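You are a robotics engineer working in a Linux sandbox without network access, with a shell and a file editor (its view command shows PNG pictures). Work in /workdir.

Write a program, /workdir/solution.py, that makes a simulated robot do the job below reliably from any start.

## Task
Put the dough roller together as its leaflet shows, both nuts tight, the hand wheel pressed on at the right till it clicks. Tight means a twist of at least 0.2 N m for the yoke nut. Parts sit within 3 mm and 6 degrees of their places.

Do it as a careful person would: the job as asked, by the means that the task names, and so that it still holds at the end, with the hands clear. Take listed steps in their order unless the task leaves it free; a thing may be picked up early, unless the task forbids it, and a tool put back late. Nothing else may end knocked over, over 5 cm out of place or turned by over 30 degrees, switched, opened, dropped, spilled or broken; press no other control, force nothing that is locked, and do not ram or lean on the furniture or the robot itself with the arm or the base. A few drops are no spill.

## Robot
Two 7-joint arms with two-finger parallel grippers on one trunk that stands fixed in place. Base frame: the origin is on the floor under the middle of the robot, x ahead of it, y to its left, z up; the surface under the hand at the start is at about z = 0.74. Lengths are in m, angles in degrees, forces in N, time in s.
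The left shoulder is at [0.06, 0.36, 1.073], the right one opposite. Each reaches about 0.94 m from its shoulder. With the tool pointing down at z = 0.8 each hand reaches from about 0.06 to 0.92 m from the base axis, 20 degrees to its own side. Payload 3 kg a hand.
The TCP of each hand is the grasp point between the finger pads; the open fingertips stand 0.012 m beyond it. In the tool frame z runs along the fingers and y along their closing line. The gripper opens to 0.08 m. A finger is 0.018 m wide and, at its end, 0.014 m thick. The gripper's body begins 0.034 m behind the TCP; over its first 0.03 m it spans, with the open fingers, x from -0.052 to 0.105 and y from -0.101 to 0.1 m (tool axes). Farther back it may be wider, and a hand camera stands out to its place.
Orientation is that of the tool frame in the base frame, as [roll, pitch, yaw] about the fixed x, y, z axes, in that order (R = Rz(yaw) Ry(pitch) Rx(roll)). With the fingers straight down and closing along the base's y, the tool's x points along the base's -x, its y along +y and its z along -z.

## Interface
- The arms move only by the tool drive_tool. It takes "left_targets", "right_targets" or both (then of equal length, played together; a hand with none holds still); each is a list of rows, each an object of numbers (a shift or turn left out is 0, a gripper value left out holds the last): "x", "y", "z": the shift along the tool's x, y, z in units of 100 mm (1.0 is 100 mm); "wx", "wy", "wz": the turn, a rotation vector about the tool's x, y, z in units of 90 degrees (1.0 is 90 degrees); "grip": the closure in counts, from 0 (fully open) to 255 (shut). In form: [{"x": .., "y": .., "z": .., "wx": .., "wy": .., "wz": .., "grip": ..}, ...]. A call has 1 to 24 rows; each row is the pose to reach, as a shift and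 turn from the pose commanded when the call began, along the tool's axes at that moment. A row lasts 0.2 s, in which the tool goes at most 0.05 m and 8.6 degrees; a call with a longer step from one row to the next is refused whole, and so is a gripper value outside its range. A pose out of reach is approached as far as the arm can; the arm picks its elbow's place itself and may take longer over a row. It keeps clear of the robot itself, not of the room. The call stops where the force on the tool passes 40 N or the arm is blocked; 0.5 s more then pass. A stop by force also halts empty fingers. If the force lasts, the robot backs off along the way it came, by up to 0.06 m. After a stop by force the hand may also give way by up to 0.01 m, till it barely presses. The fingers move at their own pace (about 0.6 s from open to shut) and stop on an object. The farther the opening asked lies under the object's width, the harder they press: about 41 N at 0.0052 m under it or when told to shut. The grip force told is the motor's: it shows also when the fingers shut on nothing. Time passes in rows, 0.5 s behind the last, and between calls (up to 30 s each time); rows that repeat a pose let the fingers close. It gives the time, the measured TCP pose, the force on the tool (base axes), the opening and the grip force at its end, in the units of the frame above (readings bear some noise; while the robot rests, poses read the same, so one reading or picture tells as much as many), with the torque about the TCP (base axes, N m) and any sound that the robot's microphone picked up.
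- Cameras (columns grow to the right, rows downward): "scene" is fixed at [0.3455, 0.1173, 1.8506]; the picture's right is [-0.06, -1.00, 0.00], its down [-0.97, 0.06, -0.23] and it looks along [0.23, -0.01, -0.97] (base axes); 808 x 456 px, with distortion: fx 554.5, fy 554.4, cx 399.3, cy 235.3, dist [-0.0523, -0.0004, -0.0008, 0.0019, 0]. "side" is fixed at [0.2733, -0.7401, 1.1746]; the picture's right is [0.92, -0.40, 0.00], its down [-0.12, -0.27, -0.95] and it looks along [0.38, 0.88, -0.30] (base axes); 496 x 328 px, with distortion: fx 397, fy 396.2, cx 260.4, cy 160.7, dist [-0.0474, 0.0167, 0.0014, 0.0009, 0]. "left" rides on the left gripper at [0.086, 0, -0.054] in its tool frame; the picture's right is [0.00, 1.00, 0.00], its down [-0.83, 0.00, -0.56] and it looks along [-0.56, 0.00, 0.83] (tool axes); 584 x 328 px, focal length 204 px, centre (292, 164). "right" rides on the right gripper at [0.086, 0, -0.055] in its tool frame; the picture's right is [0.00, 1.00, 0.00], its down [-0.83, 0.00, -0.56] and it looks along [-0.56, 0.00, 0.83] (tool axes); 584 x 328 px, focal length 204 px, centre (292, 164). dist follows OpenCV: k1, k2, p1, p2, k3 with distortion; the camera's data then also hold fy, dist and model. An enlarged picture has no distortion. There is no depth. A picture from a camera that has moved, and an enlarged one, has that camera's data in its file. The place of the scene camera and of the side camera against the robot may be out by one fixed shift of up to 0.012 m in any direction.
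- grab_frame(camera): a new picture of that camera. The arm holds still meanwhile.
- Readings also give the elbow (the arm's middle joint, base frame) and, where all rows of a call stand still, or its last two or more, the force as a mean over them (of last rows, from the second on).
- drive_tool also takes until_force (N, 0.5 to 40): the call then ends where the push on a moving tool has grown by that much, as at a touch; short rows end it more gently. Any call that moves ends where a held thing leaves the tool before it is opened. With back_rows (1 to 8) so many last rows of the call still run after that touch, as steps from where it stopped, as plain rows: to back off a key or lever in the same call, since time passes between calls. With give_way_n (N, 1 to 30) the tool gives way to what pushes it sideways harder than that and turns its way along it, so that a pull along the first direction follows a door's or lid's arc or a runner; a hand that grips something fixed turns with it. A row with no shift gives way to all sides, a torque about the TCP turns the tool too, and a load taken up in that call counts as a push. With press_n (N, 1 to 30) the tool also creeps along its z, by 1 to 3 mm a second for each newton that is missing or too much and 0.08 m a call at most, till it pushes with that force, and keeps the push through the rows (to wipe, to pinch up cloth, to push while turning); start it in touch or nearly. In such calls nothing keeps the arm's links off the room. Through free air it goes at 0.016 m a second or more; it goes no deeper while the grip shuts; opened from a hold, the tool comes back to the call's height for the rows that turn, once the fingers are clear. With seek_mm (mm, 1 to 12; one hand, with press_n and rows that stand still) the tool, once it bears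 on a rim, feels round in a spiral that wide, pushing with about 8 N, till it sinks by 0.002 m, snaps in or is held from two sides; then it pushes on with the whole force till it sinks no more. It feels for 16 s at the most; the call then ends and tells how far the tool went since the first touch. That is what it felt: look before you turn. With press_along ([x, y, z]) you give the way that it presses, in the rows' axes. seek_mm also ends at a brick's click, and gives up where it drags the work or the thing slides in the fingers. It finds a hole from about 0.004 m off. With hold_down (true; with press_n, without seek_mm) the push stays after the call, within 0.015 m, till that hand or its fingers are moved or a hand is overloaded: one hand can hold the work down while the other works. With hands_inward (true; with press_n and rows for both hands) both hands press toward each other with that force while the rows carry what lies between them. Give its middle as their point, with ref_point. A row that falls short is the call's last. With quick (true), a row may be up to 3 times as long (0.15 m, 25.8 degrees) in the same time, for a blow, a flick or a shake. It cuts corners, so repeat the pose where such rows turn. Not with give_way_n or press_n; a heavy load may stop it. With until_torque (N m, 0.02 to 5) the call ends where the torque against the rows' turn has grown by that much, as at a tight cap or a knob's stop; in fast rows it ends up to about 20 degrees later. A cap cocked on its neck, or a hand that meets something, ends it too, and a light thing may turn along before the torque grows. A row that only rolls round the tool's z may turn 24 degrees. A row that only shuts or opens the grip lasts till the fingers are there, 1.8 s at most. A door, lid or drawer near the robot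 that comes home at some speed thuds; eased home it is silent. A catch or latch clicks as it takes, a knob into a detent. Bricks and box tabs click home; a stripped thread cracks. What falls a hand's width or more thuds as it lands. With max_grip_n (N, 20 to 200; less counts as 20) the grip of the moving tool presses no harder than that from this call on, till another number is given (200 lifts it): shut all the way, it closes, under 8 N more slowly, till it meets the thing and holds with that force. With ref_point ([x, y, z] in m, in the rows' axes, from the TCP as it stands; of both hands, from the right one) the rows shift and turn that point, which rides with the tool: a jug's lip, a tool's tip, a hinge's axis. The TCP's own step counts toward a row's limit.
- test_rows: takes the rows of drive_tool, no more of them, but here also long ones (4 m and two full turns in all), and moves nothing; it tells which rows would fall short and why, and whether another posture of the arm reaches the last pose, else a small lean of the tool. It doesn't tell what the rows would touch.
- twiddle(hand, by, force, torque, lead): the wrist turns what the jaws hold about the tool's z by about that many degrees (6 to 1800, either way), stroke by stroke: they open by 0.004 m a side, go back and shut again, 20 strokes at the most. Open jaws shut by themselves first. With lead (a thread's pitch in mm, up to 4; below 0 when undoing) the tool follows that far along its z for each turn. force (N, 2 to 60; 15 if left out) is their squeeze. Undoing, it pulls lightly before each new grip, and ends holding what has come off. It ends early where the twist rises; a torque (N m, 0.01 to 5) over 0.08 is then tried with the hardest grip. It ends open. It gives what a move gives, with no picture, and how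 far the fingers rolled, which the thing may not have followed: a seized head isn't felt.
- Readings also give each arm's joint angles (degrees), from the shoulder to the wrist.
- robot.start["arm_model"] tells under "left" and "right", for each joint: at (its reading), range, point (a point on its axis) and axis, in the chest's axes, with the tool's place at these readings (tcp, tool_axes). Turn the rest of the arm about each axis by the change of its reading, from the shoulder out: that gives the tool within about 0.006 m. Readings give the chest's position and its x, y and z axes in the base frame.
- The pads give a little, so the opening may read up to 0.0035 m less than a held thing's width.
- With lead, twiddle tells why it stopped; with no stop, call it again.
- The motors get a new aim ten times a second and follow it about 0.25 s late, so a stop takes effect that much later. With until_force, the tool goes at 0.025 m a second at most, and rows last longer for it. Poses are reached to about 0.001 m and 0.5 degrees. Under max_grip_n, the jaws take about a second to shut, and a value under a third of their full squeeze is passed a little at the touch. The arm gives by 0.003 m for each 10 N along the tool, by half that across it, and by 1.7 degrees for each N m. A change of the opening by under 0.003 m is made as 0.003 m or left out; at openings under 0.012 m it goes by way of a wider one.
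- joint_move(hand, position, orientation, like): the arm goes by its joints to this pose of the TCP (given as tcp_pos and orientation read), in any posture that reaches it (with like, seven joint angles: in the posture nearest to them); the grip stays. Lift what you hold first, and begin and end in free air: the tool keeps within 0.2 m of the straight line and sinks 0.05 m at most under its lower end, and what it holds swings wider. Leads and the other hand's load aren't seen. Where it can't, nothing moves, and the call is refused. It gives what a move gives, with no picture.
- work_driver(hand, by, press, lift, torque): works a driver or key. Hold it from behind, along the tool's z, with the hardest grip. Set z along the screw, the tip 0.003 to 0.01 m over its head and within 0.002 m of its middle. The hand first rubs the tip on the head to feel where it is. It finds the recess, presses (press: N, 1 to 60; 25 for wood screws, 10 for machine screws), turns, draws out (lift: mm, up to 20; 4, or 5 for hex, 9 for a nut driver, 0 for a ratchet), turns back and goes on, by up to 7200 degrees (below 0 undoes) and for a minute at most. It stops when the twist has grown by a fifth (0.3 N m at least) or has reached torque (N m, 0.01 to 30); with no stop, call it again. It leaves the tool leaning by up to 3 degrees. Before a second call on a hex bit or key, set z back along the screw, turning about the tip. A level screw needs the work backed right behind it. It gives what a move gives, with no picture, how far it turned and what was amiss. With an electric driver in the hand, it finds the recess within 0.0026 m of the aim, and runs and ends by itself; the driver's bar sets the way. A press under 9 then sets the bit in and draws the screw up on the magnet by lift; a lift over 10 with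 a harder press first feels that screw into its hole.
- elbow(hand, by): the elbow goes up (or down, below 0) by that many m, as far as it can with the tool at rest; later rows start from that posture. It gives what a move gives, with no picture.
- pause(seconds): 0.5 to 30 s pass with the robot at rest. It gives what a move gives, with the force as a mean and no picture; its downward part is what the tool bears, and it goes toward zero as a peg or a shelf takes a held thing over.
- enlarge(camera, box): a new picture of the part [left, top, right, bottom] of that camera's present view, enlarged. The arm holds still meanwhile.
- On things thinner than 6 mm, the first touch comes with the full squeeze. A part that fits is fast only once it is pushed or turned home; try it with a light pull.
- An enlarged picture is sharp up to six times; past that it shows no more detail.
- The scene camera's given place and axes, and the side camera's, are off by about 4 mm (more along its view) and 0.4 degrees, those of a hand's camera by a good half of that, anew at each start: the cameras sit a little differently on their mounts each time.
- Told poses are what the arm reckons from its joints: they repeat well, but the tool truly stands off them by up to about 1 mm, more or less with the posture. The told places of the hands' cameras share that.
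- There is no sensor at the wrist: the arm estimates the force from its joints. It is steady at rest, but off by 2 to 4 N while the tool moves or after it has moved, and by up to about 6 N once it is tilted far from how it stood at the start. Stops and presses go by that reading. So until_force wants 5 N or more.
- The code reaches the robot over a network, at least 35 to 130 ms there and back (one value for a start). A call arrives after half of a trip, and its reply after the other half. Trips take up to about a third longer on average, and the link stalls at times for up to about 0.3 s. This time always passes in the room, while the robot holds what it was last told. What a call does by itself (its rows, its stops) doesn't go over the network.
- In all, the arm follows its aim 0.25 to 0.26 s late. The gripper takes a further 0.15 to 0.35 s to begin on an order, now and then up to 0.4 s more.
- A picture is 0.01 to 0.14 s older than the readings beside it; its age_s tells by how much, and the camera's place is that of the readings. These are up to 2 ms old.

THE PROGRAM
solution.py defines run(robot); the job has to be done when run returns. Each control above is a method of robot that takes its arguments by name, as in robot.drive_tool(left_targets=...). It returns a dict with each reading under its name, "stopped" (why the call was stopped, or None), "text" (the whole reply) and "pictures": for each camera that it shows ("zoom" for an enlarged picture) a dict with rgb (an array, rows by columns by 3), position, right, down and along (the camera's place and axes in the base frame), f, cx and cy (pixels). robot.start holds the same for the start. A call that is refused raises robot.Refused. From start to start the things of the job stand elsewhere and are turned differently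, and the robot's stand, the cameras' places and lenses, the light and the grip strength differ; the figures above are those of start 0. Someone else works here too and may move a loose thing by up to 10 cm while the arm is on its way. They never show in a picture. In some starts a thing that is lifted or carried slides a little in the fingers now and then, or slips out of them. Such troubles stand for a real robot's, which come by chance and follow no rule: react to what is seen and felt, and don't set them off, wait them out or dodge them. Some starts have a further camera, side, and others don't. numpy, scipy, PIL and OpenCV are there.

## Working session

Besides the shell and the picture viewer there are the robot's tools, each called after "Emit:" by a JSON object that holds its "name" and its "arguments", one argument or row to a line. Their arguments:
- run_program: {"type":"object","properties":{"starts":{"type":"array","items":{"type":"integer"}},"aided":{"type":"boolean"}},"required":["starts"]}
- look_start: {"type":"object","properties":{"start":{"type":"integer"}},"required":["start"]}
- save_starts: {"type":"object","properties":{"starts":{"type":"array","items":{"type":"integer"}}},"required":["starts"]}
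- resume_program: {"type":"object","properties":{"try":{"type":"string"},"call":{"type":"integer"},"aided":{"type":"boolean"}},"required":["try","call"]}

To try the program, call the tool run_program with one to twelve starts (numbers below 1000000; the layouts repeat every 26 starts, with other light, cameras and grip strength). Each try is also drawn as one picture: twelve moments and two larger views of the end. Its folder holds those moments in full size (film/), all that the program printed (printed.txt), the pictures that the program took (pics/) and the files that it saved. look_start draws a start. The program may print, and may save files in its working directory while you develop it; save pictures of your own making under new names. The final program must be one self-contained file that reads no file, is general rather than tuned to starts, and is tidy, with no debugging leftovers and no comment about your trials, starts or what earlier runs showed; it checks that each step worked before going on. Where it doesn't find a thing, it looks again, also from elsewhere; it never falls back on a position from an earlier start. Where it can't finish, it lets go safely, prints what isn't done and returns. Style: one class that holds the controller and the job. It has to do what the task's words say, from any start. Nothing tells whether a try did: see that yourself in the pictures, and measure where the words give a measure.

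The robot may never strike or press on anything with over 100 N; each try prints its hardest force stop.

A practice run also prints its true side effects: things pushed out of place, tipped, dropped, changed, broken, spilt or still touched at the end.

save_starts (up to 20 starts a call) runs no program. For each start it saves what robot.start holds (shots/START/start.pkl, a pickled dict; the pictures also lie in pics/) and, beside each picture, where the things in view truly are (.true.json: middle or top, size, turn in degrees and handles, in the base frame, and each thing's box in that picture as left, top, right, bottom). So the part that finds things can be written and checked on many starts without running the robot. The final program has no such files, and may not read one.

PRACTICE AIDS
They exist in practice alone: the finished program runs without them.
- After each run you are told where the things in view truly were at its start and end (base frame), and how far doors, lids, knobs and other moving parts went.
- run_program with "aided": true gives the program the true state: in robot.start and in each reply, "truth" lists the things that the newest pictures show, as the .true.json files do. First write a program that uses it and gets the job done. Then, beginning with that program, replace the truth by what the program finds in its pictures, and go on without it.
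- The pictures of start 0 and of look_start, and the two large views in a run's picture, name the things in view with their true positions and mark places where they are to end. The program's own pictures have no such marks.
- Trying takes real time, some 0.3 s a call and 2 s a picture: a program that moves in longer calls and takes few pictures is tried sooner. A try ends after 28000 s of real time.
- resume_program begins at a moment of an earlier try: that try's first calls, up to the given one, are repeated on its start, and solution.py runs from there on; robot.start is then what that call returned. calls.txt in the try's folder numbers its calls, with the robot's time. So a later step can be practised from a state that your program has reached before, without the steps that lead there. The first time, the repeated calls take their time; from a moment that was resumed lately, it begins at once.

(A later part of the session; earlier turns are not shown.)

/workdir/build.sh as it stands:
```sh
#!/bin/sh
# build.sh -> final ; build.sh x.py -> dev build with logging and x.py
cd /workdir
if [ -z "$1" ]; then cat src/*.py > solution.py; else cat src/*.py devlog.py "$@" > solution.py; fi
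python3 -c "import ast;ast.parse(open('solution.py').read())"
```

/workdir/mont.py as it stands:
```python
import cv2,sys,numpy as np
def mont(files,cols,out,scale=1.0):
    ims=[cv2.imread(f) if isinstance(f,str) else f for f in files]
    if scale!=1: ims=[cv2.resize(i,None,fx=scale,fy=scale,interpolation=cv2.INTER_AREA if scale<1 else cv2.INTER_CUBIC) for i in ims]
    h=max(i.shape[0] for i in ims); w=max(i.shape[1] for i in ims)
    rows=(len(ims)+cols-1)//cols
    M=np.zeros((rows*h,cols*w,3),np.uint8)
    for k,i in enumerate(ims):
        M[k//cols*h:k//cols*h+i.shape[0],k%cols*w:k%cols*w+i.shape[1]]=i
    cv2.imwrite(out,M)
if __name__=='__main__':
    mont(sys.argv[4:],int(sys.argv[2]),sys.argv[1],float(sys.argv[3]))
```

```bash
cd /workdir; for p in "82:! 59 " "82:! 163 " "78:! 823 "; do s=${p%%:*}; n=$(grep -n "${p#*:}" runs/058_start$s/log.txt | head -1 | cut -d: -f1); echo "== $p"; sed -n "$((n-1)),$((n+9))p" runs/058_start$s/log.txt | cut -c1-150; done; n=$(grep -n "> take #84" runs/058_start78/log.txt | head -1 | cut -d: -f1);  sed -n "$((n-8)),$((n+22))p" runs/058_start78/log.txt | cut -c1-170
```

```text
== 82:! 59 
   . 58  (801.5 333.0 773.4 | 179.7 0.1 106.4) F [1.4, -0.1, -1.1] T [0.02, 0.02, 0.09] w 23.8 
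   ! 59 drive_tool left stopped in row 6 (left hand): the held thing left the tool; the commanded pose is now the measured one 
   . 59 16 (801.3 333.1 803.1 | 179.7 0.1 106.4) F [1.8, 0.2, -2.7] T [-0.01, 0.04, -0.16] w 0.0 
   feel left 0.4 [0.19 0.12 0.3 ] wrist err [ 1.  3. -1.] [-3.  4. -1.] bend 50 str 656 Q left [-1.0, 54.3, 4.2, 75.5, -4.4, 50.1, -69.3]
< take FAILED cpu 0.0
> review #59 t68
 > find_frame #59 t68
    ! 60 drive_tool left stopped in row 1 (left hand): the held thing left the tool; the commanded pose is now the measured one 
    fit029 p62 frame 0.64/439 (687.2 -13.6 751.5 | 0.0 0.0 -59.9) d [ 0.01 -0.02  0.    0.    0.    0.02] n1
    fit030 p62 frame 0.62/422 (687.2 -13.6 751.5 | 0.0 0.0 120.1) d [0.01 0.03 0.   0.   0.   0.02] n1
 > locate #62 t69 scene <drive roller (925.3 128.2 771.5 | 0.0 0.0 -134.9)>
== 82:! 163 
   . 162  (778.5 151.1 787.7 | -179.8 -0.3 158.6) F [0.3, -0.3, -0.9] T [0.02, -0.04, 0.16] w 23.5 
   ! 163 drive_tool left stopped in row 6 (left hand): the held thing left the tool; the commanded pose is now the measured one 
   . 163 16 (778.8 150.9 817.2 | -179.8 -0.3 158.6) F [0.4, -1.8, -1.1] T [0.12, -0.13, -0.2] w 0.0 
   feel left 0.6 [-0.32 -0.16  0.5 ] wrist err [-1. -3.  0.] [ 2. -3.  0.] bend 53 str 663 Q left [19.0, 54.5, -4.0, 72.5, 4.2, 53.4, -7.2]
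< take FAILED cpu 0.0
> review #163 t189
 > find_frame #163 t189
    fit086 p168 frame 0.57/353 (687.3 -13.6 752.4 | 0.3 -0.4 -59.8) d [ 0.7   0.44 -0.01  0.    0.    0.  ] n1
    fit087 p168 frame 0.55/342 (687.3 -13.6 752.4 | -0.3 0.4 120.2) d [-0.69 -0.4  -0.01 -0.   -0.    0.01] n1
 > locate #168 t196 scene <drive roller (925.3 128.2 771.5 | 0.0 0.0 -134.9)>
    fit088 p169 drive roller 0.39/73 (925.4 128.3 771.5 | 0.0 0.0 -134.9) d [-0.12 -0.02  0.    0.    0.   -0.  ] n4
== 78:! 823 
   . 822  (522.8 483.0 769.7 | -179.9 -8.0 -151.6) F [0.6, -0.1, 1.8] T [0.02, -0.1, -0.12] w 13.3 
   ! 823 drive_tool left stopped in row 5 (left hand): the held thing left the tool; the commanded pose is now the measured one 
   . 823 16 (522.6 482.9 792.9 | -179.9 -7.9 -151.6) F [3.0, -0.3, 2.2] T [-0.08, 0.07, -0.02] w 0.0 
   feel left 6.8 [-0.09 -0.21  6.8 ] wrist err [ 0. -0.  0.] [1. 0. 0.] bend 30 str 424 Q left [-14.6, 22.4, -0.5, 135.2, 4.3, 30.1, 9.5]
< take FAILED cpu 0.0
> review #823 t1195
 > find_frame #823 t1195
    fit316 p827 frame 0.49/146 (686.3 64.5 751.9 | -0.1 -0.0 141.0) d [-0.38  0.12  0.   -0.    0.   -0.02] n1
    fit317 p827 frame 0.45/90 (686.1 64.3 751.9 | 0.1 0.0 -39.0) d [ 0.37 -0.35  0.    0.   -0.   -0.06] n1
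 > locate #827 t1200 scene <hand wheel (746.1 -263.9 791.4 | 0.0 0.0 -89.9)>
    fit318 p828 hand wheel 0.45/107 (746.0 -263.9 791.4 | 0.0 0.0 -89.8) d [ 0.01 -0.09  0.    0.    0.    0.05] n4
     rec319 p837 chute 0.42/97 (532.7 426.5 758.8 | 0.0 0.0 118.2)
> plan #837 t1200 [<chute (532.7 426.5 758.8 | 0.0 0.0 118.2)>]
< plan <move chute left cost 0.5 lift 0.0 w 14/30 grasp (-52.0 -17.5 10.9 | 180.0 -8.0 90.0) to S(0.0 48.0 84.7 | 0.0 0.0 180.0)> cpu 0.4
   . 841  (329.2 417.4 1173.0 | -179.9 -0.1 -168.0) F [0.8, 1.1, 1.7] T [-0.12, 0.05, -0.07] w 29.9 
> locate #843 t1208 left <chute (532.7 426.5 758.8 | 0.0 0.0 118.2)>
   fit320 p844 chute 0.79/177 (531.3 428.6 758.9 | -0.0 0.1 118.3) d [ 2.54  0.19  0.16 -0.04  0.12  0.11] n4
   fit321 p844 chute 0.79/177 (531.3 428.6 759.0 | -0.1 0.2 118.3) d [-0.    0.03  0.08 -0.02  0.1  -0.03] n2
   rec322 p844 chute 0.79/177 (531.3 428.6 759.0 | -0.1 0.2 118.3)
> take #844 t1208
   ! 846 drive_tool left stopped in row 11 (left hand): the force on the tool changed by as much as was asked; the commanded pose now l 
   . 846 9 (572.2 391.7 779.6 | -179.6 -8.1 -151.8) F [1.3, 0.8, 2.0] T [-0.18, -0.02, -0.12] w 29.9 
   feel left 9.5 [ 0.33  1.03 -9.49] wrist err [-0.  5. -0.] [-6.  4.  0.] bend 31 str 459 Q left [-9.0, 28.0, 4.6, 128.2, 2.7, 31.1, 21.0]
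< take FAILED cpu 0.0
> review #847 t1214
 > find_frame #847 t1214
    fit323 p851 frame 0.52/155 (686.3 64.4 751.9 | -0.1 -0.0 141.0) d [-0.05  0.06  0.   -0.    0.   -0.02] n1
    fit324 p851 frame 0.47/97 (686.2 64.2 751.9 | 0.1 0.0 -39.0) d [ 0.07 -0.29  0.    0.   -0.   -0.03] n1
 > locate #851 t1218 scene <hand wheel (746.1 -263.9 791.4 | 0.0 0.0 -89.9)>
    fit325 p852 hand wheel 0.45/105 (746.0 -263.9 791.4 | 0.0 0.0 -89.9) d [ 0.   -0.09  0.    0.    0.    0.04] n4
 > locate #852 t1218 scene <chute (531.3 428.6 759.0 | -0.1 0.2 118.3)>
    fit326 p853 chute 0.01/-77 (542.4 416.9 759.0 | -0.1 0.2 124.3) d [-15.58  -4.28  -0.06  -0.02  -0.01   6.01] n4
    fit327 p853 chute 0.01/-64 (543.5 417.5 759.0 | 179.9 0.2 123.5) d [  -0.13   -1.19   -0.   -179.99    1.2     0.  ] n2
    rec328 p853 chute 0.04/-15 (539.5 419.9 758.8 | 180.0 0.0 0.0)
 < locate FAILED cpu 1.0
 > find_parts #853 t1218
  > search #853 t1218
     rec329 p862 chute 0.45/95 (573.9 365.1 758.8 | 0.0 0.0 118.4)
> plan #862 t1218 [<chute (573.9 365.1 758.8 | 0.0 0.0 118.4)>]
< plan <move chute left cost 0.3 lift 0.0 w 14/30 grasp (-52.0 -16.0 9.3 | 180.0 0.0 90.0) to S(0.0 48.0 84.7 | 0.0 0.0 180.0)> cpu 0.4
   . 866  (328.7 416.3 1172.6 | 180.0 0.1 -167.9) F [3.0, 0.2, 2.4] T [-0.05, 0.16, -0.07] w 29.9 
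> locate #868 t1228 left <chute (573.9 365.1 758.8 | 0.0 0.0 118.4)>
```

```bash
cd /workdir; ./build.sh; python3 lint.py; cp solution.py tmp/solution_059.py; grep -n "pickle\|open(\|log(\|truth" solution.py | head
```

```text
unused ['__init__']
no doc: ['__init__']
2100 lines
```

Emit:
{"name": "run_program", "arguments": {
  "starts": [80,81,85,86,89,68,69,70,71,72,73,74]
}}

```text
start 80: the program ran to its end; ended at 1104 s after 756 calls; force stops 0; side effects: none; picture: runs/059_start80/film.png
truly, at the start (base frame, m): roller frame middle [0.531, 0.069, 0.818], turned -3.0 degrees; drive roller middle [0.665, 0.336, 0.772], turned 0.0 degrees; pressure roller middle [0.595, 0.345, 0.772], turned 1.0 degrees; bronze bearing middle [0.616, 0.196, 0.763], turned 28.0 degrees; blue spacer middle [0.523, 0.403, 0.77], turned -27.0 degrees; roller yoke middle [0.553, -0.271, 0.758], turned 132.0 degrees; dough chute middle [0.413, 0.24, 0.759], turned 85.0 degrees; bronze bearing middle [0.415, 0.439, 0.763], turned 0.0 degrees; blue spacer middle [0.396, 0.013, 0.77], turned -137.0 degrees; roller yoke middle [0.47, -0.262, 0.758], turned -44.0 degrees; dough chute middle [0.389, -0.202, 0.759], turned -91.0 degrees; yoke nut middle [0.518, -0.091, 0.759], turned 103.0 degrees; yoke nut middle [0.493, -0.18, 0.759], turned 111.0 degrees; hand wheel middle [0.646, -0.276, 0.792], turned 180.0 degrees; dough roller board middle [0.545, 0.07, 0.755], turned -90.0 degrees; dough roller leaflet middle [0.863, 0.036, 0.873], turned -88.0 degrees
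truly, at the end (base frame, m): roller frame middle [0.527, 0.075, 0.818], turned -7.0 degrees; drive roller middle [0.535, 0.074, 0.819], turned 83.0 degrees; pressure roller middle [0.527, 0.075, 0.855], turned 83.0 degrees; bronze bearing middle [0.602, 0.066, 0.808], turned 174.0 degrees; blue spacer middle [0.452, 0.083, 0.837], turned -7.0 degrees; roller yoke middle [0.602, 0.065, 0.869], turned 173.0 degrees; dough chute middle [0.533, 0.122, 0.837], turned 173.0 degrees; bronze bearing middle [0.452, 0.084, 0.808], turned 173.0 degrees; blue spacer middle [0.602, 0.066, 0.837], turned -6.0 degrees; roller yoke middle [0.454, 0.084, 0.869], turned 173.0 degrees; dough chute middle [0.522, 0.026, 0.837], turned 173.0 degrees; yoke nut middle [0.455, 0.102, 0.882], turned 82.0 degrees; yoke nut middle [0.604, 0.085, 0.882], turned 92.0 degrees; hand wheel middle [0.636, 0.062, 0.819], turned 83.0 degrees
The dough roller is put together.

start 81: the program ran to its end; ended at 925 s after 681 calls; force stops 0; side effects: none; picture: runs/059_start81/film.png
truly, at the start (base frame, m): roller frame middle [0.657, -0.204, 0.818], turned 136.0 degrees; drive roller middle [0.885, -0.056, 0.772], turned -45.0 degrees; pressure roller middle [0.841, 0.0, 0.772], turned -45.0 degrees; bronze bearing middle [0.745, -0.128, 0.763], turned 3.0 degrees; blue spacer middle [0.571, -0.089, 0.77], turned 108.0 degrees; roller yoke middle [0.299, -0.323, 0.758], turned 116.0 degrees; dough chute middle [0.74, 0.104, 0.759], turned -141.0 degrees; bronze bearing middle [0.696, -0.004, 0.763], turned 135.0 degrees; blue spacer middle [0.601, 0.054, 0.77], turned 32.0 degrees; roller yoke middle [0.475, -0.368, 0.758], turned 81.0 degrees; dough chute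 middle [0.445, -0.138, 0.759], turned 37.0 degrees; yoke nut middle [0.491, -0.185, 0.759], turned 30.0 degrees; yoke nut middle [0.393, -0.321, 0.759], turned 113.0 degrees; hand wheel middle [0.438, -0.475, 0.792], turned 135.0 degrees; dough roller board middle [0.612, -0.159, 0.755], turned -135.0 degrees
truly, at the end (base frame, m): roller frame middle [0.657, -0.207, 0.818], turned 134.0 degrees; drive roller middle [0.651, -0.2, 0.818], turned 45.0 degrees; pressure roller middle [0.656, -0.206, 0.855], turned -135.0 degrees; bronze bearing middle [0.709, -0.26, 0.808], turned -45.0 degrees; blue spacer middle [0.604, -0.153, 0.837], turned 135.0 degrees; roller yoke middle [0.604, -0.153, 0.869], turned -46.0 degrees; dough chute middle [0.74, 0.104, 0.759], turned -141.0 degrees; bronze bearing middle [0.604, -0.153, 0.808], turned 134.0 degrees; blue spacer middle [0.709, -0.26, 0.837], turned -45.0 degrees; roller yoke middle [0.709, -0.26, 0.869], turned 134.0 degrees; dough chute middle [0.445, -0.138, 0.759], turned 37.0 degrees; yoke nut middle [0.557, -0.144, 0.759], turned -88.0 degrees; yoke nut middle [0.695, -0.274, 0.882], turned -4.0 degrees; hand wheel middle [0.438, -0.475, 0.792], turned 135.0 degrees
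Stopped: a nut could not be fitted. Not fitted: 1 x nut, 2 x chute, 1 x hand wheel.

start 85: the program ran to its end; ended at 1067 s after 635 calls; force stops 0; side effects: none; picture: runs/059_start85/film.png
truly, at the start (base frame, m): roller frame middle [0.616, -0.103, 0.818], turned 38.0 degrees; drive roller middle [0.885, 0.085, 0.772], turned -45.0 degrees; pressure roller middle [0.842, 0.141, 0.772], turned -44.0 degrees; bronze bearing middle [0.622, 0.145, 0.763], turned 125.0 degrees; blue spacer middle [0.52, 0.02, 0.77], turned -35.0 degrees; roller yoke middle [0.394, -0.113, 0.758], turned -154.0 degrees; dough chute middle [0.693, 0.226, 0.759], turned -135.0 degrees; bronze bearing middle [0.859, 0.288, 0.759], turned -89.0 degrees; blue spacer middle [0.419, -0.004, 0.77], turned -138.0 degrees; roller yoke middle [0.524, -0.299, 0.758], turned -55.0 degrees; dough chute middle [0.337, -0.228, 0.759], turned 10.0 degrees; yoke nut middle [0.444, -0.079, 0.759], turned -144.0 degrees; yoke nut middle [0.469, -0.195, 0.759], turned 75.0 degrees; hand wheel middle [0.438, -0.334, 0.792], turned 135.0 degrees; dough roller board middle [0.612, -0.018, 0.755], turned -135.0 degrees; new year tray board middle [0.889, -0.328, 1.366], turned -135.0 degrees
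truly, at the end (base frame, m): roller frame middle [0.617, -0.103, 0.818], turned 38.0 degrees; drive roller middle [0.622, -0.098, 0.818], turned -51.0 degrees; pressure roller middle [0.616, -0.103, 0.855], turned 128.0 degrees; bronze bearing middle [0.557, -0.15, 0.808], turned 38.0 degrees; blue spacer middle [0.675, -0.057, 0.837], turned 38.0 degrees; roller yoke middle [0.676, -0.057, 0.869], turned -142.0 degrees; dough chute middle [0.587, -0.065, 0.837], turned -142.0 degrees; bronze bearing middle [0.676, -0.056, 0.808], turned -141.0 degrees; blue spacer middle [0.557, -0.15, 0.837], turned -142.0 degrees; roller yoke middle [0.558, -0.149, 0.869], turned 37.0 degrees; dough chute middle [0.646, -0.141, 0.837], turned -142.0 degrees; yoke nut middle [0.664, -0.042, 0.882], turned -77.0 degrees; yoke nut middle [0.546, -0.134, 0.882], turned -100.0 degrees; hand wheel middle [0.702, -0.035, 0.818], turned -51.0 degrees
The dough roller is put together.

start 86: the program ran to its end; ended at 1052 s after 749 calls; force stops 0; side effects: none; picture: runs/059_start86/film.png
truly, at the start (base frame, m): roller frame middle [0.506, 0.404, 0.818], turned -177.0 degrees; drive roller middle [0.565, 0.636, 0.772], turned 0.0 degrees; pressure roller middle [0.495, 0.645, 0.772], turned 0.0 degrees; bronze bearing middle [0.403, 0.518, 0.763], turned 154.0 degrees; blue spacer middle [0.315, 0.491, 0.77], turned 72.0 degrees; roller yoke middle [0.551, 0.125, 0.758], turned -33.0 degrees; dough chute middle [0.319, 0.634, 0.759], turned 125.0 degrees; bronze bearing middle [0.481, 0.52, 0.763], turned -12.0 degrees; blue spacer middle [0.319, 0.414, 0.77], turned 29.0 degrees; roller yoke middle [0.355, 0.324, 0.758], turned -81.0 degrees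; dough chute middle [0.363, 0.071, 0.759], turned -72.0 degrees; yoke nut middle [0.386, 0.279, 0.759], turned -28.0 degrees; yoke nut middle [0.471, 0.153, 0.759], turned 12.0 degrees; hand wheel middle [0.546, 0.024, 0.792], turned 180.0 degrees; dough roller board middle [0.445, 0.37, 0.755], turned -90.0 degrees
truly, at the end (base frame, m): roller frame middle [0.507, 0.404, 0.818], turned -176.0 degrees; drive roller middle [0.499, 0.404, 0.818], turned -86.0 degrees; pressure roller middle [0.506, 0.405, 0.855], turned -86.0 degrees; bronze bearing middle [0.582, 0.409, 0.808], turned -176.0 degrees; blue spacer middle [0.582, 0.409, 0.837], turned -176.0 degrees; roller yoke middle [0.582, 0.409, 0.869], turned -176.0 degrees; dough chute middle [0.504, 0.453, 0.837], turned -176.0 degrees; bronze bearing middle [0.432, 0.4, 0.808], turned 4.0 degrees; blue spacer middle [0.432, 0.4, 0.837], turned 4.0 degrees; roller yoke middle [0.432, 0.4, 0.869], turned -176.0 degrees; dough chute middle [0.51, 0.357, 0.837], turned -177.0 degrees; yoke nut middle [0.433, 0.38, 0.882], turned -85.0 degrees; yoke nut middle [0.583, 0.39, 0.882], turned -158.0 degrees; hand wheel middle [0.397, 0.397, 0.818], turned 94.0 degrees; dough roller board middle [0.445, 0.37, 0.755], turned -90.0 degrees
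The dough roller is put together.

start 89: the program ran to its end; ended at 1144 s after 713 calls; force stops 0; side effects: none; picture: runs/059_start89/film.png
truly, at the start (base frame, m): roller frame middle [0.675, 0.07, 0.818], turned -90.0 degrees; drive roller middle [0.765, 0.336, 0.772], turned 0.0 degrees; pressure roller middle [0.695, 0.345, 0.772], turned 0.0 degrees; bronze bearing middle [0.826, 0.396, 0.759], turned 120.0 degrees; blue spacer middle [0.546, 0.228, 0.77], turned 95.0 degrees; roller yoke middle [0.511, -0.005, 0.758], turned -123.0 degrees; dough chute middle [0.509, 0.131, 0.759], turned -130.0 degrees; bronze bearing middle [0.618, 0.479, 0.752], turned 103.0 degrees; blue spacer middle [0.479, 0.265, 0.77], turned 150.0 degrees; roller yoke middle [0.679, -0.21, 0.758], turned 172.0 degrees; dough chute middle [0.561, -0.287, 0.759], turned -40.0 degrees; yoke nut middle [0.606, -0.099, 0.759], turned 131.0 degrees; yoke nut middle [0.585, -0.2, 0.759], turned 93.0 degrees; hand wheel middle [0.746, -0.276, 0.792], turned 180.0 degrees; green pea dish middle [0.952, -0.203, 1.389], turned -90.0 degrees; peanut roll dish middle [0.952, -0.297, 1.389], turned -90.0 degrees
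truly, at the end (base frame, m): roller frame middle [0.675, 0.072, 0.818], turned -89.0 degrees; drive roller middle [0.675, 0.065, 0.819], turned 1.0 degrees; pressure roller middle [0.675, 0.072, 0.855], turned 1.0 degrees; bronze bearing middle [0.677, -0.003, 0.808], turned 91.0 degrees; blue spacer middle [0.674, 0.148, 0.837], turned 91.0 degrees; roller yoke middle [0.674, 0.147, 0.869], turned -89.0 degrees; dough chute middle [0.723, 0.073, 0.837], turned -89.0 degrees; bronze bearing middle [0.674, 0.148, 0.808], turned 91.0 degrees; blue spacer middle [0.677, -0.003, 0.837], turned -89.0 degrees; roller yoke middle [0.677, -0.003, 0.869], turned -89.0 degrees; dough chute middle [0.628, 0.072, 0.837], turned 91.0 degrees; yoke nut middle [0.693, 0.148, 0.882], turned 31.0 degrees; yoke nut middle [0.696, -0.002, 0.882], turned -8.0 degrees; hand wheel middle [0.677, -0.037, 0.819], turned -179.0 degrees
The dough roller is put together.

start 68: the program ran to its end; ended at 987 s after 611 calls; force stops 0; side effects: none; picture: runs/059_start68/film.png
truly, at the start (base frame, m): roller frame middle [0.575, 0.07, 0.818], turned -90.0 degrees; drive roller middle [0.665, 0.336, 0.772], turned 0.0 degrees; pressure roller middle [0.595, 0.345, 0.772], turned 0.0 degrees; bronze bearing middle [0.582, 0.209, 0.763], turned 145.0 degrees; blue spacer middle [0.405, 0.047, 0.77], turned -59.0 degrees; roller yoke middle [0.443, -0.011, 0.758], turned 72.0 degrees; dough chute middle [0.401, 0.238, 0.759], turned -79.0 degrees; bronze bearing middle [0.379, 0.403, 0.763], turned -6.0 degrees; blue spacer middle [0.478, 0.373, 0.77], turned -112.0 degrees; roller yoke middle [0.725, -0.213, 0.755], turned 49.0 degrees; dough chute middle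 [0.408, -0.234, 0.759], turned -83.0 degrees; yoke nut middle [0.542, -0.08, 0.759], turned -9.0 degrees; yoke nut middle [0.532, -0.151, 0.759], turned -6.0 degrees; hand wheel middle [0.646, -0.276, 0.792], turned 180.0 degrees; dough roller board middle [0.545, 0.07, 0.755], turned -90.0 degrees; dough roller leaflet middle [0.846, 0.166, 0.873], turned -86.0 degrees
truly, at the end (base frame, m): roller frame middle [0.575, 0.07, 0.818], turned -90.0 degrees; drive roller middle [0.575, 0.063, 0.818], turned 0.0 degrees; pressure roller middle [0.575, 0.071, 0.855], turned 0.0 degrees; bronze bearing middle [0.575, -0.005, 0.808], turned -90.0 degrees; blue spacer middle [0.575, 0.146, 0.837], turned 90.0 degrees; roller yoke middle [0.575, 0.145, 0.869], turned 90.0 degrees; dough chute middle [0.623, 0.07, 0.837], turned -90.0 degrees; bronze bearing middle [0.575, 0.146, 0.808], turned -90.0 degrees; blue spacer middle [0.575, -0.005, 0.837], turned -90.0 degrees; roller yoke middle [0.575, -0.005, 0.869], turned 91.0 degrees; dough chute middle [0.527, 0.07, 0.837], turned 90.0 degrees; yoke nut middle [0.594, -0.005, 0.882], turned -89.0 degrees; yoke nut middle [0.594, 0.145, 0.882], turned 52.0 degrees; hand wheel middle [0.576, -0.04, 0.818], turned 0.0 degrees
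The dough roller is put together.

start 69: the program ran to its end; ended at 1081 s after 673 calls; force stops 0; side effects: none; picture: runs/059_start69/film.png
truly, at the start (base frame, m): roller frame middle [0.475, 0.37, 0.818], turned -90.0 degrees; drive roller middle [0.565, 0.636, 0.772], turned 0.0 degrees; pressure roller middle [0.495, 0.645, 0.772], turned 0.0 degrees; bronze bearing middle [0.646, 0.713, 0.752], turned -179.0 degrees; blue spacer middle [0.345, 0.299, 0.77], turned 87.0 degrees; roller yoke middle [0.454, 0.232, 0.758], turned 33.0 degrees; dough chute middle [0.328, 0.741, 0.759], turned -33.0 degrees; bronze bearing middle [0.623, 0.632, 0.76], turned 129.0 degrees; blue spacer middle [0.364, 0.233, 0.77], turned -6.0 degrees; roller yoke middle [0.529, 0.19, 0.758], turned -79.0 degrees; dough chute middle [0.352, 0.43, 0.759], turned -84.0 degrees; yoke nut middle [0.474, 0.135, 0.759], turned -106.0 degrees; yoke nut middle [0.371, 0.094, 0.759], turned -80.0 degrees; hand wheel middle [0.546, 0.024, 0.792], turned 180.0 degrees; dough roller board middle [0.445, 0.37, 0.755], turned -90.0 degrees
truly, at the end (base frame, m): roller frame middle [0.47, 0.375, 0.818], turned -86.0 degrees; drive roller middle [0.47, 0.368, 0.819], turned -176.0 degrees; pressure roller middle [0.47, 0.375, 0.855], turned -176.0 degrees; bronze bearing middle [0.475, 0.3, 0.808], turned -86.0 degrees; blue spacer middle [0.475, 0.3, 0.837], turned 95.0 degrees; roller yoke middle [0.474, 0.3, 0.869], turned 94.0 degrees; dough chute middle [0.421, 0.372, 0.837], turned -86.0 degrees; bronze bearing middle [0.464, 0.451, 0.808], turned -86.0 degrees; blue spacer middle [0.464, 0.451, 0.837], turned 94.0 degrees; roller yoke middle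 [0.465, 0.45, 0.869], turned 94.0 degrees; dough chute middle [0.517, 0.378, 0.837], turned 93.0 degrees; yoke nut middle [0.484, 0.451, 0.882], turned -104.0 degrees; yoke nut middle [0.494, 0.302, 0.882], turned 20.0 degrees; hand wheel middle [0.478, 0.266, 0.819], turned -176.0 degrees; dough roller board middle [0.445, 0.37, 0.755], turned -90.0 degrees
The dough roller is put together.

start 70: the program ran to its end; ended at 1173 s after 710 calls; force stops 0; side effects: none; picture: runs/059_start70/film.png
truly, at the start (base frame, m): roller frame middle [0.363, 0.311, 0.818], turned 103.0 degrees; drive roller middle [0.564, 0.62, 0.772], turned 0.0 degrees; pressure roller middle [0.494, 0.629, 0.772], turned 1.0 degrees; bronze bearing middle [0.531, 0.437, 0.763], turned 120.0 degrees; blue spacer middle [0.59, 0.472, 0.77], turned -3.0 degrees; roller yoke middle [0.574, 0.369, 0.758], turned 154.0 degrees; dough chute middle [0.307, 0.611, 0.759], turned 43.0 degrees; bronze bearing middle [0.377, 0.71, 0.763], turned 51.0 degrees; blue spacer middle [0.525, 0.295, 0.77], turned -178.0 degrees; roller yoke middle [0.578, 0.066, 0.758], turned -68.0 degrees; dough chute middle [0.337, 0.083, 0.759], turned 97.0 degrees; yoke nut middle [0.429, 0.144, 0.759], turned -52.0 degrees; yoke nut middle [0.42, 0.087, 0.759], turned 112.0 degrees; hand wheel middle [0.546, 0.007, 0.792], turned 180.0 degrees; dough roller board middle [0.444, 0.354, 0.755], turned -90.0 degrees; roast peanut dish middle [0.752, 0.191, 1.389], turned -90.0 degrees
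truly, at the end (base frame, m): roller frame middle [0.363, 0.31, 0.818], turned 103.0 degrees; drive roller middle [0.361, 0.317, 0.819], turned -166.0 degrees; pressure roller middle [0.363, 0.309, 0.855], turned -167.0 degrees; bronze bearing middle [0.38, 0.236, 0.808], turned 103.0 degrees; blue spacer middle [0.346, 0.383, 0.837], turned 104.0 degrees; roller yoke middle [0.38, 0.237, 0.869], turned 104.0 degrees; dough chute middle [0.317, 0.298, 0.837], turned -77.0 degrees; bronze bearing middle [0.346, 0.383, 0.808], turned 103.0 degrees; blue spacer middle [0.38, 0.236, 0.837], turned 103.0 degrees; roller yoke middle [0.347, 0.382, 0.869], turned 103.0 degrees; dough chute middle [0.41, 0.32, 0.837], turned 103.0 degrees; yoke nut middle [0.327, 0.379, 0.882], turned -19.0 degrees; yoke nut middle [0.362, 0.232, 0.882], turned -156.0 degrees; hand wheel middle [0.337, 0.416, 0.819], turned -166.0 degrees; dough roller board middle [0.445, 0.354, 0.755], turned -90.0 degrees
The dough roller is put together.

start 71: the program ran to its end; ended at 1263 s after 1192 calls; force stops 0; side effects: none; picture: runs/059_start71/film.png
truly, at the start (base frame, m): roller frame middle [0.474, 0.375, 0.818], turned 159.0 degrees; drive roller middle [0.564, 0.593, 0.772], turned 0.0 degrees; pressure roller middle [0.494, 0.602, 0.772], turned 0.0 degrees; bronze bearing middle [0.379, 0.662, 0.763], turned 147.0 degrees; blue spacer middle [0.287, 0.363, 0.77], turned 80.0 degrees; roller yoke middle [0.327, 0.207, 0.758], turned 15.0 degrees; dough chute middle [0.303, 0.653, 0.759], turned -93.0 degrees; bronze bearing middle [0.294, 0.417, 0.763], turned 33.0 degrees; blue spacer middle [0.304, 0.304, 0.77], turned 134.0 degrees; roller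 yoke middle [0.564, 0.053, 0.758], turned -66.0 degrees; dough chute middle [0.378, -0.014, 0.759], turned 173.0 degrees; yoke nut middle [0.313, 0.124, 0.759], turned 131.0 degrees; yoke nut middle [0.409, 0.089, 0.759], turned 177.0 degrees; hand wheel middle [0.542, -0.02, 0.792], turned 180.0 degrees; dough roller board middle [0.443, 0.327, 0.755], turned -90.0 degrees; dough roller leaflet middle [0.738, 0.208, 0.873], turned -86.0 degrees
truly, at the end (base frame, m): roller frame middle [0.474, 0.375, 0.818], turned 159.0 degrees; drive roller middle [0.466, 0.379, 0.818], turned -112.0 degrees; pressure roller middle [0.474, 0.376, 0.855], turned -112.0 degrees; bronze bearing middle [0.544, 0.348, 0.808], turned 158.0 degrees; blue spacer middle [0.405, 0.403, 0.837], turned 158.0 degrees; roller yoke middle [0.544, 0.348, 0.869], turned -22.0 degrees; dough chute middle [0.303, 0.653, 0.759], turned -93.0 degrees; bronze bearing middle [0.404, 0.402, 0.808], turned -22.0 degrees; blue spacer middle [0.544, 0.348, 0.837], turned 159.0 degrees; roller yoke middle [0.405, 0.403, 0.869], turned 159.0 degrees; dough chute middle [0.378, -0.014, 0.759], turned 173.0 degrees; yoke nut middle [-0.1, 0.121, 0.059], turned 42.0 degrees; yoke nut middle [0.537, 0.33, 0.882], turned -15.0 degrees; hand wheel middle [0.542, -0.02, 0.792], turned 180.0 degrees
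Stopped: a nut could not be fitted. Not fitted: 1 x nut, 2 x chute, 1 x hand wheel.

start 72: the program ran to its end; ended at 959 s after 606 calls; force stops 0; side effects: none; picture: runs/059_start72/film.png
truly, at the start (base frame, m): roller frame middle [0.475, 0.37, 0.818], turned -90.0 degrees; drive roller middle [0.565, 0.636, 0.772], turned 0.0 degrees; pressure roller middle [0.495, 0.645, 0.772], turned 0.0 degrees; bronze bearing middle [0.584, 0.502, 0.763], turned 157.0 degrees; blue spacer middle [0.322, 0.587, 0.77], turned -72.0 degrees; roller yoke middle [0.469, 0.075, 0.758], turned 105.0 degrees; dough chute middle [0.322, 0.741, 0.759], turned -38.0 degrees; bronze bearing middle [0.305, 0.497, 0.763], turned 4.0 degrees; blue spacer middle [0.319, 0.418, 0.77], turned -116.0 degrees; roller yoke middle [0.574, 0.17, 0.758], turned 64.0 degrees; dough chute middle [0.328, 0.096, 0.759], turned 111.0 degrees; yoke nut middle [0.354, 0.268, 0.759], turned -39.0 degrees; yoke nut middle [0.445, 0.146, 0.759], turned 4.0 degrees; hand wheel middle [0.546, 0.024, 0.792], turned 180.0 degrees; dough roller board middle [0.445, 0.37, 0.755], turned -90.0 degrees
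truly, at the end (base frame, m): roller frame middle [0.476, 0.371, 0.818], turned -91.0 degrees; drive roller middle [0.476, 0.363, 0.818], turned 180.0 degrees; pressure roller middle [0.476, 0.371, 0.855], turned 180.0 degrees; bronze bearing middle [0.476, 0.446, 0.808], turned 90.0 degrees; blue spacer middle [0.476, 0.446, 0.837], turned -90.0 degrees; roller yoke middle [0.476, 0.295, 0.869], turned 89.0 degrees; dough chute middle [0.524, 0.371, 0.837], turned -90.0 degrees; bronze bearing middle [0.475, 0.296, 0.808], turned -90.0 degrees; blue spacer middle [0.475, 0.295, 0.837], turned -90.0 degrees; roller yoke middle [0.477, 0.445, 0.869], turned 90.0 degrees; dough chute middle [0.428, 0.371, 0.837], turned 89.0 degrees; yoke nut middle [0.494, 0.295, 0.882], turned -24.0 degrees; yoke nut middle [0.496, 0.445, 0.882], turned 58.0 degrees; hand wheel middle [0.476, 0.261, 0.818], turned 0.0 degrees; dough roller board middle [0.445, 0.37, 0.755], turned -90.0 degrees
The dough roller is put together.

start 73: the program ran to its end; ended at 1129 s after 793 calls; force stops 0; side effects: none; picture: runs/059_start73/film.png
truly, at the start (base frame, m): roller frame middle [0.507, 0.386, 0.818], turned 93.0 degrees; drive roller middle [0.615, 0.686, 0.772], turned 0.0 degrees; pressure roller middle [0.545, 0.695, 0.772], turned 1.0 degrees; bronze bearing middle [0.431, 0.58, 0.763], turned 15.0 degrees; blue spacer middle [0.332, 0.529, 0.77], turned 127.0 degrees; roller yoke middle [0.637, 0.494, 0.758], turned 179.0 degrees; dough chute middle [0.429, 0.657, 0.759], turned -169.0 degrees; bronze bearing middle [0.558, 0.568, 0.763], turned 104.0 degrees; blue spacer middle [0.394, 0.764, 0.77], turned -118.0 degrees; roller yoke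 middle [0.484, 0.044, 0.758], turned -78.0 degrees; dough chute middle [0.404, 0.185, 0.759], turned -96.0 degrees; yoke nut middle [0.494, 0.251, 0.759], turned -105.0 degrees; yoke nut middle [0.528, 0.206, 0.759], turned 175.0 degrees; hand wheel middle [0.596, 0.074, 0.792], turned 180.0 degrees; dough roller board middle [0.495, 0.42, 0.755], turned -90.0 degrees
truly, at the end (base frame, m): roller frame middle [0.507, 0.386, 0.818], turned 93.0 degrees; drive roller middle [0.506, 0.394, 0.818], turned -176.0 degrees; pressure roller middle [0.507, 0.386, 0.855], turned -177.0 degrees; bronze bearing middle [0.511, 0.311, 0.808], turned -87.0 degrees; blue spacer middle [0.511, 0.311, 0.837], turned 93.0 degrees; roller yoke middle [0.511, 0.312, 0.869], turned 93.0 degrees; dough chute middle [0.555, 0.389, 0.837], turned 93.0 degrees; bronze bearing middle [0.502, 0.462, 0.808], turned 94.0 degrees; blue spacer middle [0.502, 0.461, 0.837], turned -86.0 degrees; roller yoke middle [0.503, 0.461, 0.869], turned 93.0 degrees; dough chute middle [0.459, 0.384, 0.837], turned 93.0 degrees; yoke nut middle [0.483, 0.46, 0.882], turned -59.0 degrees; yoke nut middle [0.492, 0.31, 0.882], turned -104.0 degrees; hand wheel middle [0.499, 0.496, 0.818], turned -176.0 degrees
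The dough roller is put together.

start 74: the program ran to its end; ended at 1095 s after 661 calls; force stops 0; side effects: none; picture: runs/059_start74/film.png
truly, at the start (base frame, m): roller frame middle [0.625, 0.12, 0.818], turned -90.0 degrees; drive roller middle [0.715, 0.386, 0.772], turned 0.0 degrees; pressure roller middle [0.645, 0.395, 0.772], turned 0.0 degrees; bronze bearing middle [0.62, 0.255, 0.763], turned 104.0 degrees; blue spacer middle [0.443, 0.242, 0.77], turned -99.0 degrees; roller yoke middle [0.658, -0.032, 0.758], turned -107.0 degrees; dough chute middle [0.511, 0.493, 0.759], turned 155.0 degrees; bronze bearing middle [0.543, 0.322, 0.763], turned -93.0 degrees; blue spacer middle [0.737, 0.036, 0.77], turned -121.0 degrees; roller yoke middle [0.496, -0.229, 0.758], turned -85.0 degrees; dough chute middle [0.455, 0.118, 0.759], turned -66.0 degrees; yoke nut middle [0.547, -0.042, 0.759], turned 9.0 degrees; yoke nut middle [0.619, -0.151, 0.759], turned 174.0 degrees; hand wheel middle [0.696, -0.226, 0.792], turned 180.0 degrees; green pea dish middle [0.902, -0.153, 1.389], turned -90.0 degrees; roast peanut dish middle [0.902, -0.059, 1.389], turned -90.0 degrees
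truly, at the end (base frame, m): roller frame middle [0.625, 0.12, 0.818], turned -90.0 degrees; drive roller middle [0.626, 0.112, 0.818], turned 0.0 degrees; pressure roller middle [0.626, 0.119, 0.855], turned 0.0 degrees; bronze bearing middle [0.626, 0.195, 0.808], turned -90.0 degrees; blue spacer middle [0.626, 0.195, 0.837], turned 90.0 degrees; roller yoke middle [0.625, 0.044, 0.869], turned -90.0 degrees; dough chute middle [0.673, 0.119, 0.837], turned 90.0 degrees; bronze bearing middle [0.625, 0.045, 0.808], turned 90.0 degrees; blue spacer middle [0.625, 0.045, 0.837], turned 90.0 degrees; roller yoke middle [0.625, 0.194, 0.869], turned -91.0 degrees; dough chute middle [0.578, 0.12, 0.837], turned 90.0 degrees; yoke nut middle [0.645, 0.195, 0.882], turned -97.0 degrees; yoke nut middle [0.644, 0.045, 0.882], turned 73.0 degrees; hand wheel middle [0.626, 0.01, 0.818], turned -180.0 degrees
The dough roller is put together.
```

```bash
cd /workdir; cat pc.py; python3 - <<'E'
import re
for s in (81,71):
    L=[l.split() for l in open(f'/workdir/runs/059_start{s}/calls.txt')]
    out=[];prev=None;n=0
    for l in L:
        k=l[3]
        if k==prev: n+=1
        else:
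            if prev: out.append('%s:%s%s'%(first,{'drive_tool':'d','enlarge':'E','test_rows':'t','joint_move':'j'}.get(prev,prev),n if n>1 else ''))
            prev,n,first=k,1,l[0]
    print(s,' '.join(o for o in out if 300<int(o.split(':')[0])<720))
E
```

```text
import sys,os,cv2
from mont import mont
def pics(run):
    calls=[int(l.split()[0]) for l in open('runs/%s/calls.txt'%run) if 'enlarge' in l]
    f=sorted((x for x in os.listdir('runs/%s/pics'%run) if x.endswith('zoom.png')),key=lambda x:int(x.split('_')[0]))
    return dict(zip(calls,['runs/%s/pics/'%run+x for x in f]))
if __name__=='__main__':
    P=pics(sys.argv[1]); ims=[]
    for c in map(int,sys.argv[4:]):
        im=cv2.imread(P[c]); cv2.putText(im,str(c),(5,20),0,0.7,(0,255,0),2); ims.append(im); print(c,P[c],im.shape)
    mont(ims,int(sys.argv[2]),'v/pc_%s.png'%sys.argv[1],float(sys.argv[3]))
81 303:t 304:d2 306:E2 308:d 309:E2 311:d5 316:E 317:t2 319:d6 325:E 326:d7 333:E17 350:t2 352:d4 356:E 357:d4 361:t 362:d4 366:E2 368:d 369:E2 371:d5 376:E 377:d3 380:t2 382:d4 386:j 387:d 388:j 389:d 390:E 391:d4 395:t 396:d2 398:E 399:d3 402:j 403:E2 405:t 406:d 407:j 408:d 409:j 410:d 411:j 412:E 413:t 414:d2 416:j 417:d 418:E 419:t 420:d2 422:E 423:d4 427:E15 442:t2 444:d4 448:E 449:d4 453:t 454:d3 457:E 458:d2 460:E2 462:t 463:d2 465:E 466:t 467:d2 469:j 470:d 471:E 472:t 473:d2 475:E 476:d2 478:E15 493:t2 495:d4 499:E 500:d4 504:t 505:d 506:j 507:d 508:E2 510:d 511:E2 513:d99 612:E 613:d 614:j 615:d 616:j 617:d 618:E28 646:t 647:d2 649:j 650:d 651:E 652:d3 655:j 656:E14 670:t 671:d 672:j 673:d 674:j 675:d 676:j 677:E 678:d3
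71 386:E 387:t2 389:d4 393:j 394:E 395:d4 399:t 400:d2 402:j 403:d 404:E15 419:t2 421:d4 425:E 426:d4 430:t 431:d 432:j 433:d 434:E2 436:d 437:E2 439:d4 443:E 444:d2 446:j 447:E2 449:t 450:d2 452:j 453:d 454:E 455:t 456:d2 458:j 459:d 460:j 461:d 462:E 463:t 464:d2 466:E 467:d 468:j 469:d 470:j 471:E23 494:t 495:d 496:j 497:d 498:j 499:d 500:j 501:d 502:E11 513:t 514:d2 516:E11 527:t 528:d3 531:E11 542:t 543:d 544:j 545:d2 547:j 548:E11 559:t 560:d4 564:E11 575:t 576:d4 580:j 581:E11 592:t 593:d 594:j 595:d 596:j 597:E9 606:t 607:d2 609:E11 620:t 621:d 622:j 623:d 624:j 625:E4 629:t 630:d 631:E4 635:t 636:d 637:E3 640:t 641:d2 643:j 644:d 645:E4 649:d 650:j 651:d 652:j 653:d 654:E23 677:t 678:d2 680:j 681:d 682:j 683:d 684:E11 695:t 696:d2 698:E11 709:t 710:d3 713:E11
```

View /workdir/runs/059_start81/film.png

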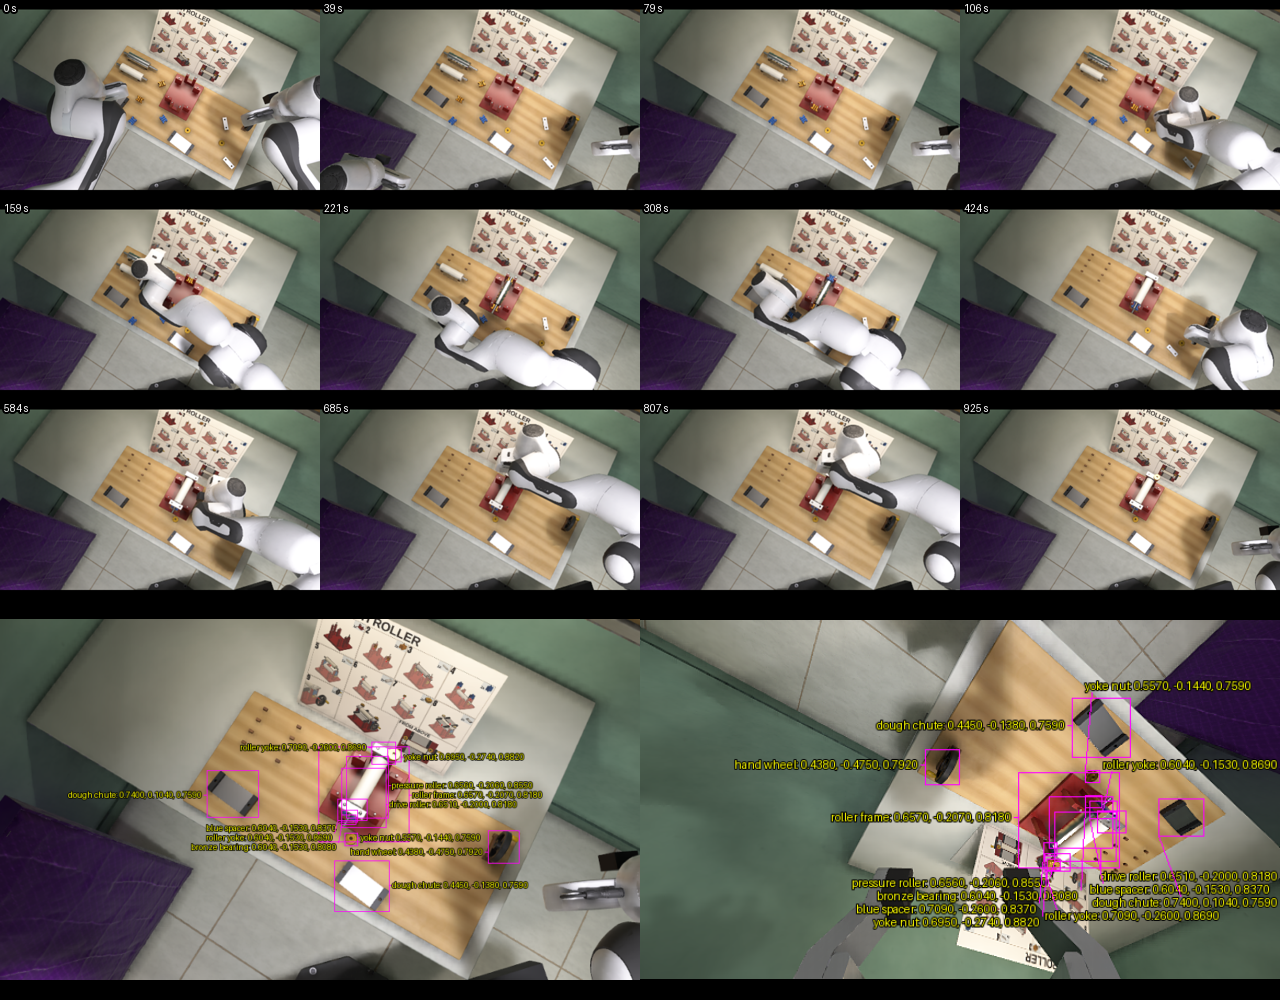

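```bash
cd /workdir; python3 pc.py 059_start71 3 0.55 394 404 425 434 435 437 438 443 447 454 462 466 >/dev/null; sed -n '395,404p;426,447p' runs/059_start71/calls.txt | tr '\n' ';'; echo; sed -n '391,403p;418,427p;449,478p' runs/059_start81/calls.txt | tr '\n' ';'
```

```text
395 609.6 s drive_tool;396 612.5 s drive_tool;397 614.2 s drive_tool;398 616.3 s drive_tool;399 616.5 s test_rows;400 618.0 s drive_tool;401 620.3 s drive_tool;402 621.6 s joint_move;403 623.5 s drive_tool;404 623.6 s enlarge;426 636.6 s drive_tool;427 639.4 s drive_tool;428 641.2 s drive_tool;429 643.2 s drive_tool;430 643.5 s test_rows;431 645.7 s drive_tool;432 647.1 s joint_move;433 648.8 s drive_tool;434 648.9 s enlarge;435 649.9 s enlarge;436 651.3 s drive_tool;437 651.5 s enlarge;438 652.5 s enlarge;439 653.7 s drive_tool;440 655.2 s drive_tool;441 656.1 s drive_tool;442 657.6 s drive_tool;443 657.7 s enlarge;444 660.4 s drive_tool;445 662.8 s drive_tool;446 664.4 s joint_move;447 664.5 s enlarge;
391 473.6 s drive_tool;392 476.4 s drive_tool;393 478.1 s drive_tool;394 480.0 s drive_tool;395 480.2 s test_rows;396 481.7 s drive_tool;397 483.1 s drive_tool;398 483.2 s enlarge;399 485.8 s drive_tool;400 487.9 s drive_tool;401 491.0 s drive_tool;402 493.2 s joint_move;403 493.3 s enlarge;418 511.7 s enlarge;419 512.2 s test_rows;420 514.3 s drive_tool;421 516.1 s drive_tool;422 516.2 s enlarge;423 518.7 s drive_tool;424 520.9 s drive_tool;425 523.8 s drive_tool;426 525.8 s drive_tool;427 525.9 s enlarge;449 536.4 s drive_tool;450 539.2 s drive_tool;451 540.9 s drive_tool;452 542.7 s drive_tool;453 542.8 s test_rows;454 545.0 s drive_tool;455 545.6 s drive_tool;456 547.0 s drive_tool;457 547.2 s enlarge;458 549.7 s drive_tool;459 551.5 s drive_tool;460 551.5 s enlarge;461 551.9 s enlarge;462 552.3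 s test_rows;463 554.5 s drive_tool;464 556.6 s drive_tool;465 556.7 s enlarge;466 557.1 s test_rows;467 559.2 s drive_tool;468 561.4 s drive_tool;469 562.9 s joint_move;470 564.9 s drive_tool;471 564.9 s enlarge;472 565.4 s test_rows;473 567.6 s drive_tool;474 569.4 s drive_tool;475 569.5 s enlarge;476 572.0 s drive_tool;477 574.0 s drive_tool;478 574.0 s enlarge;
```

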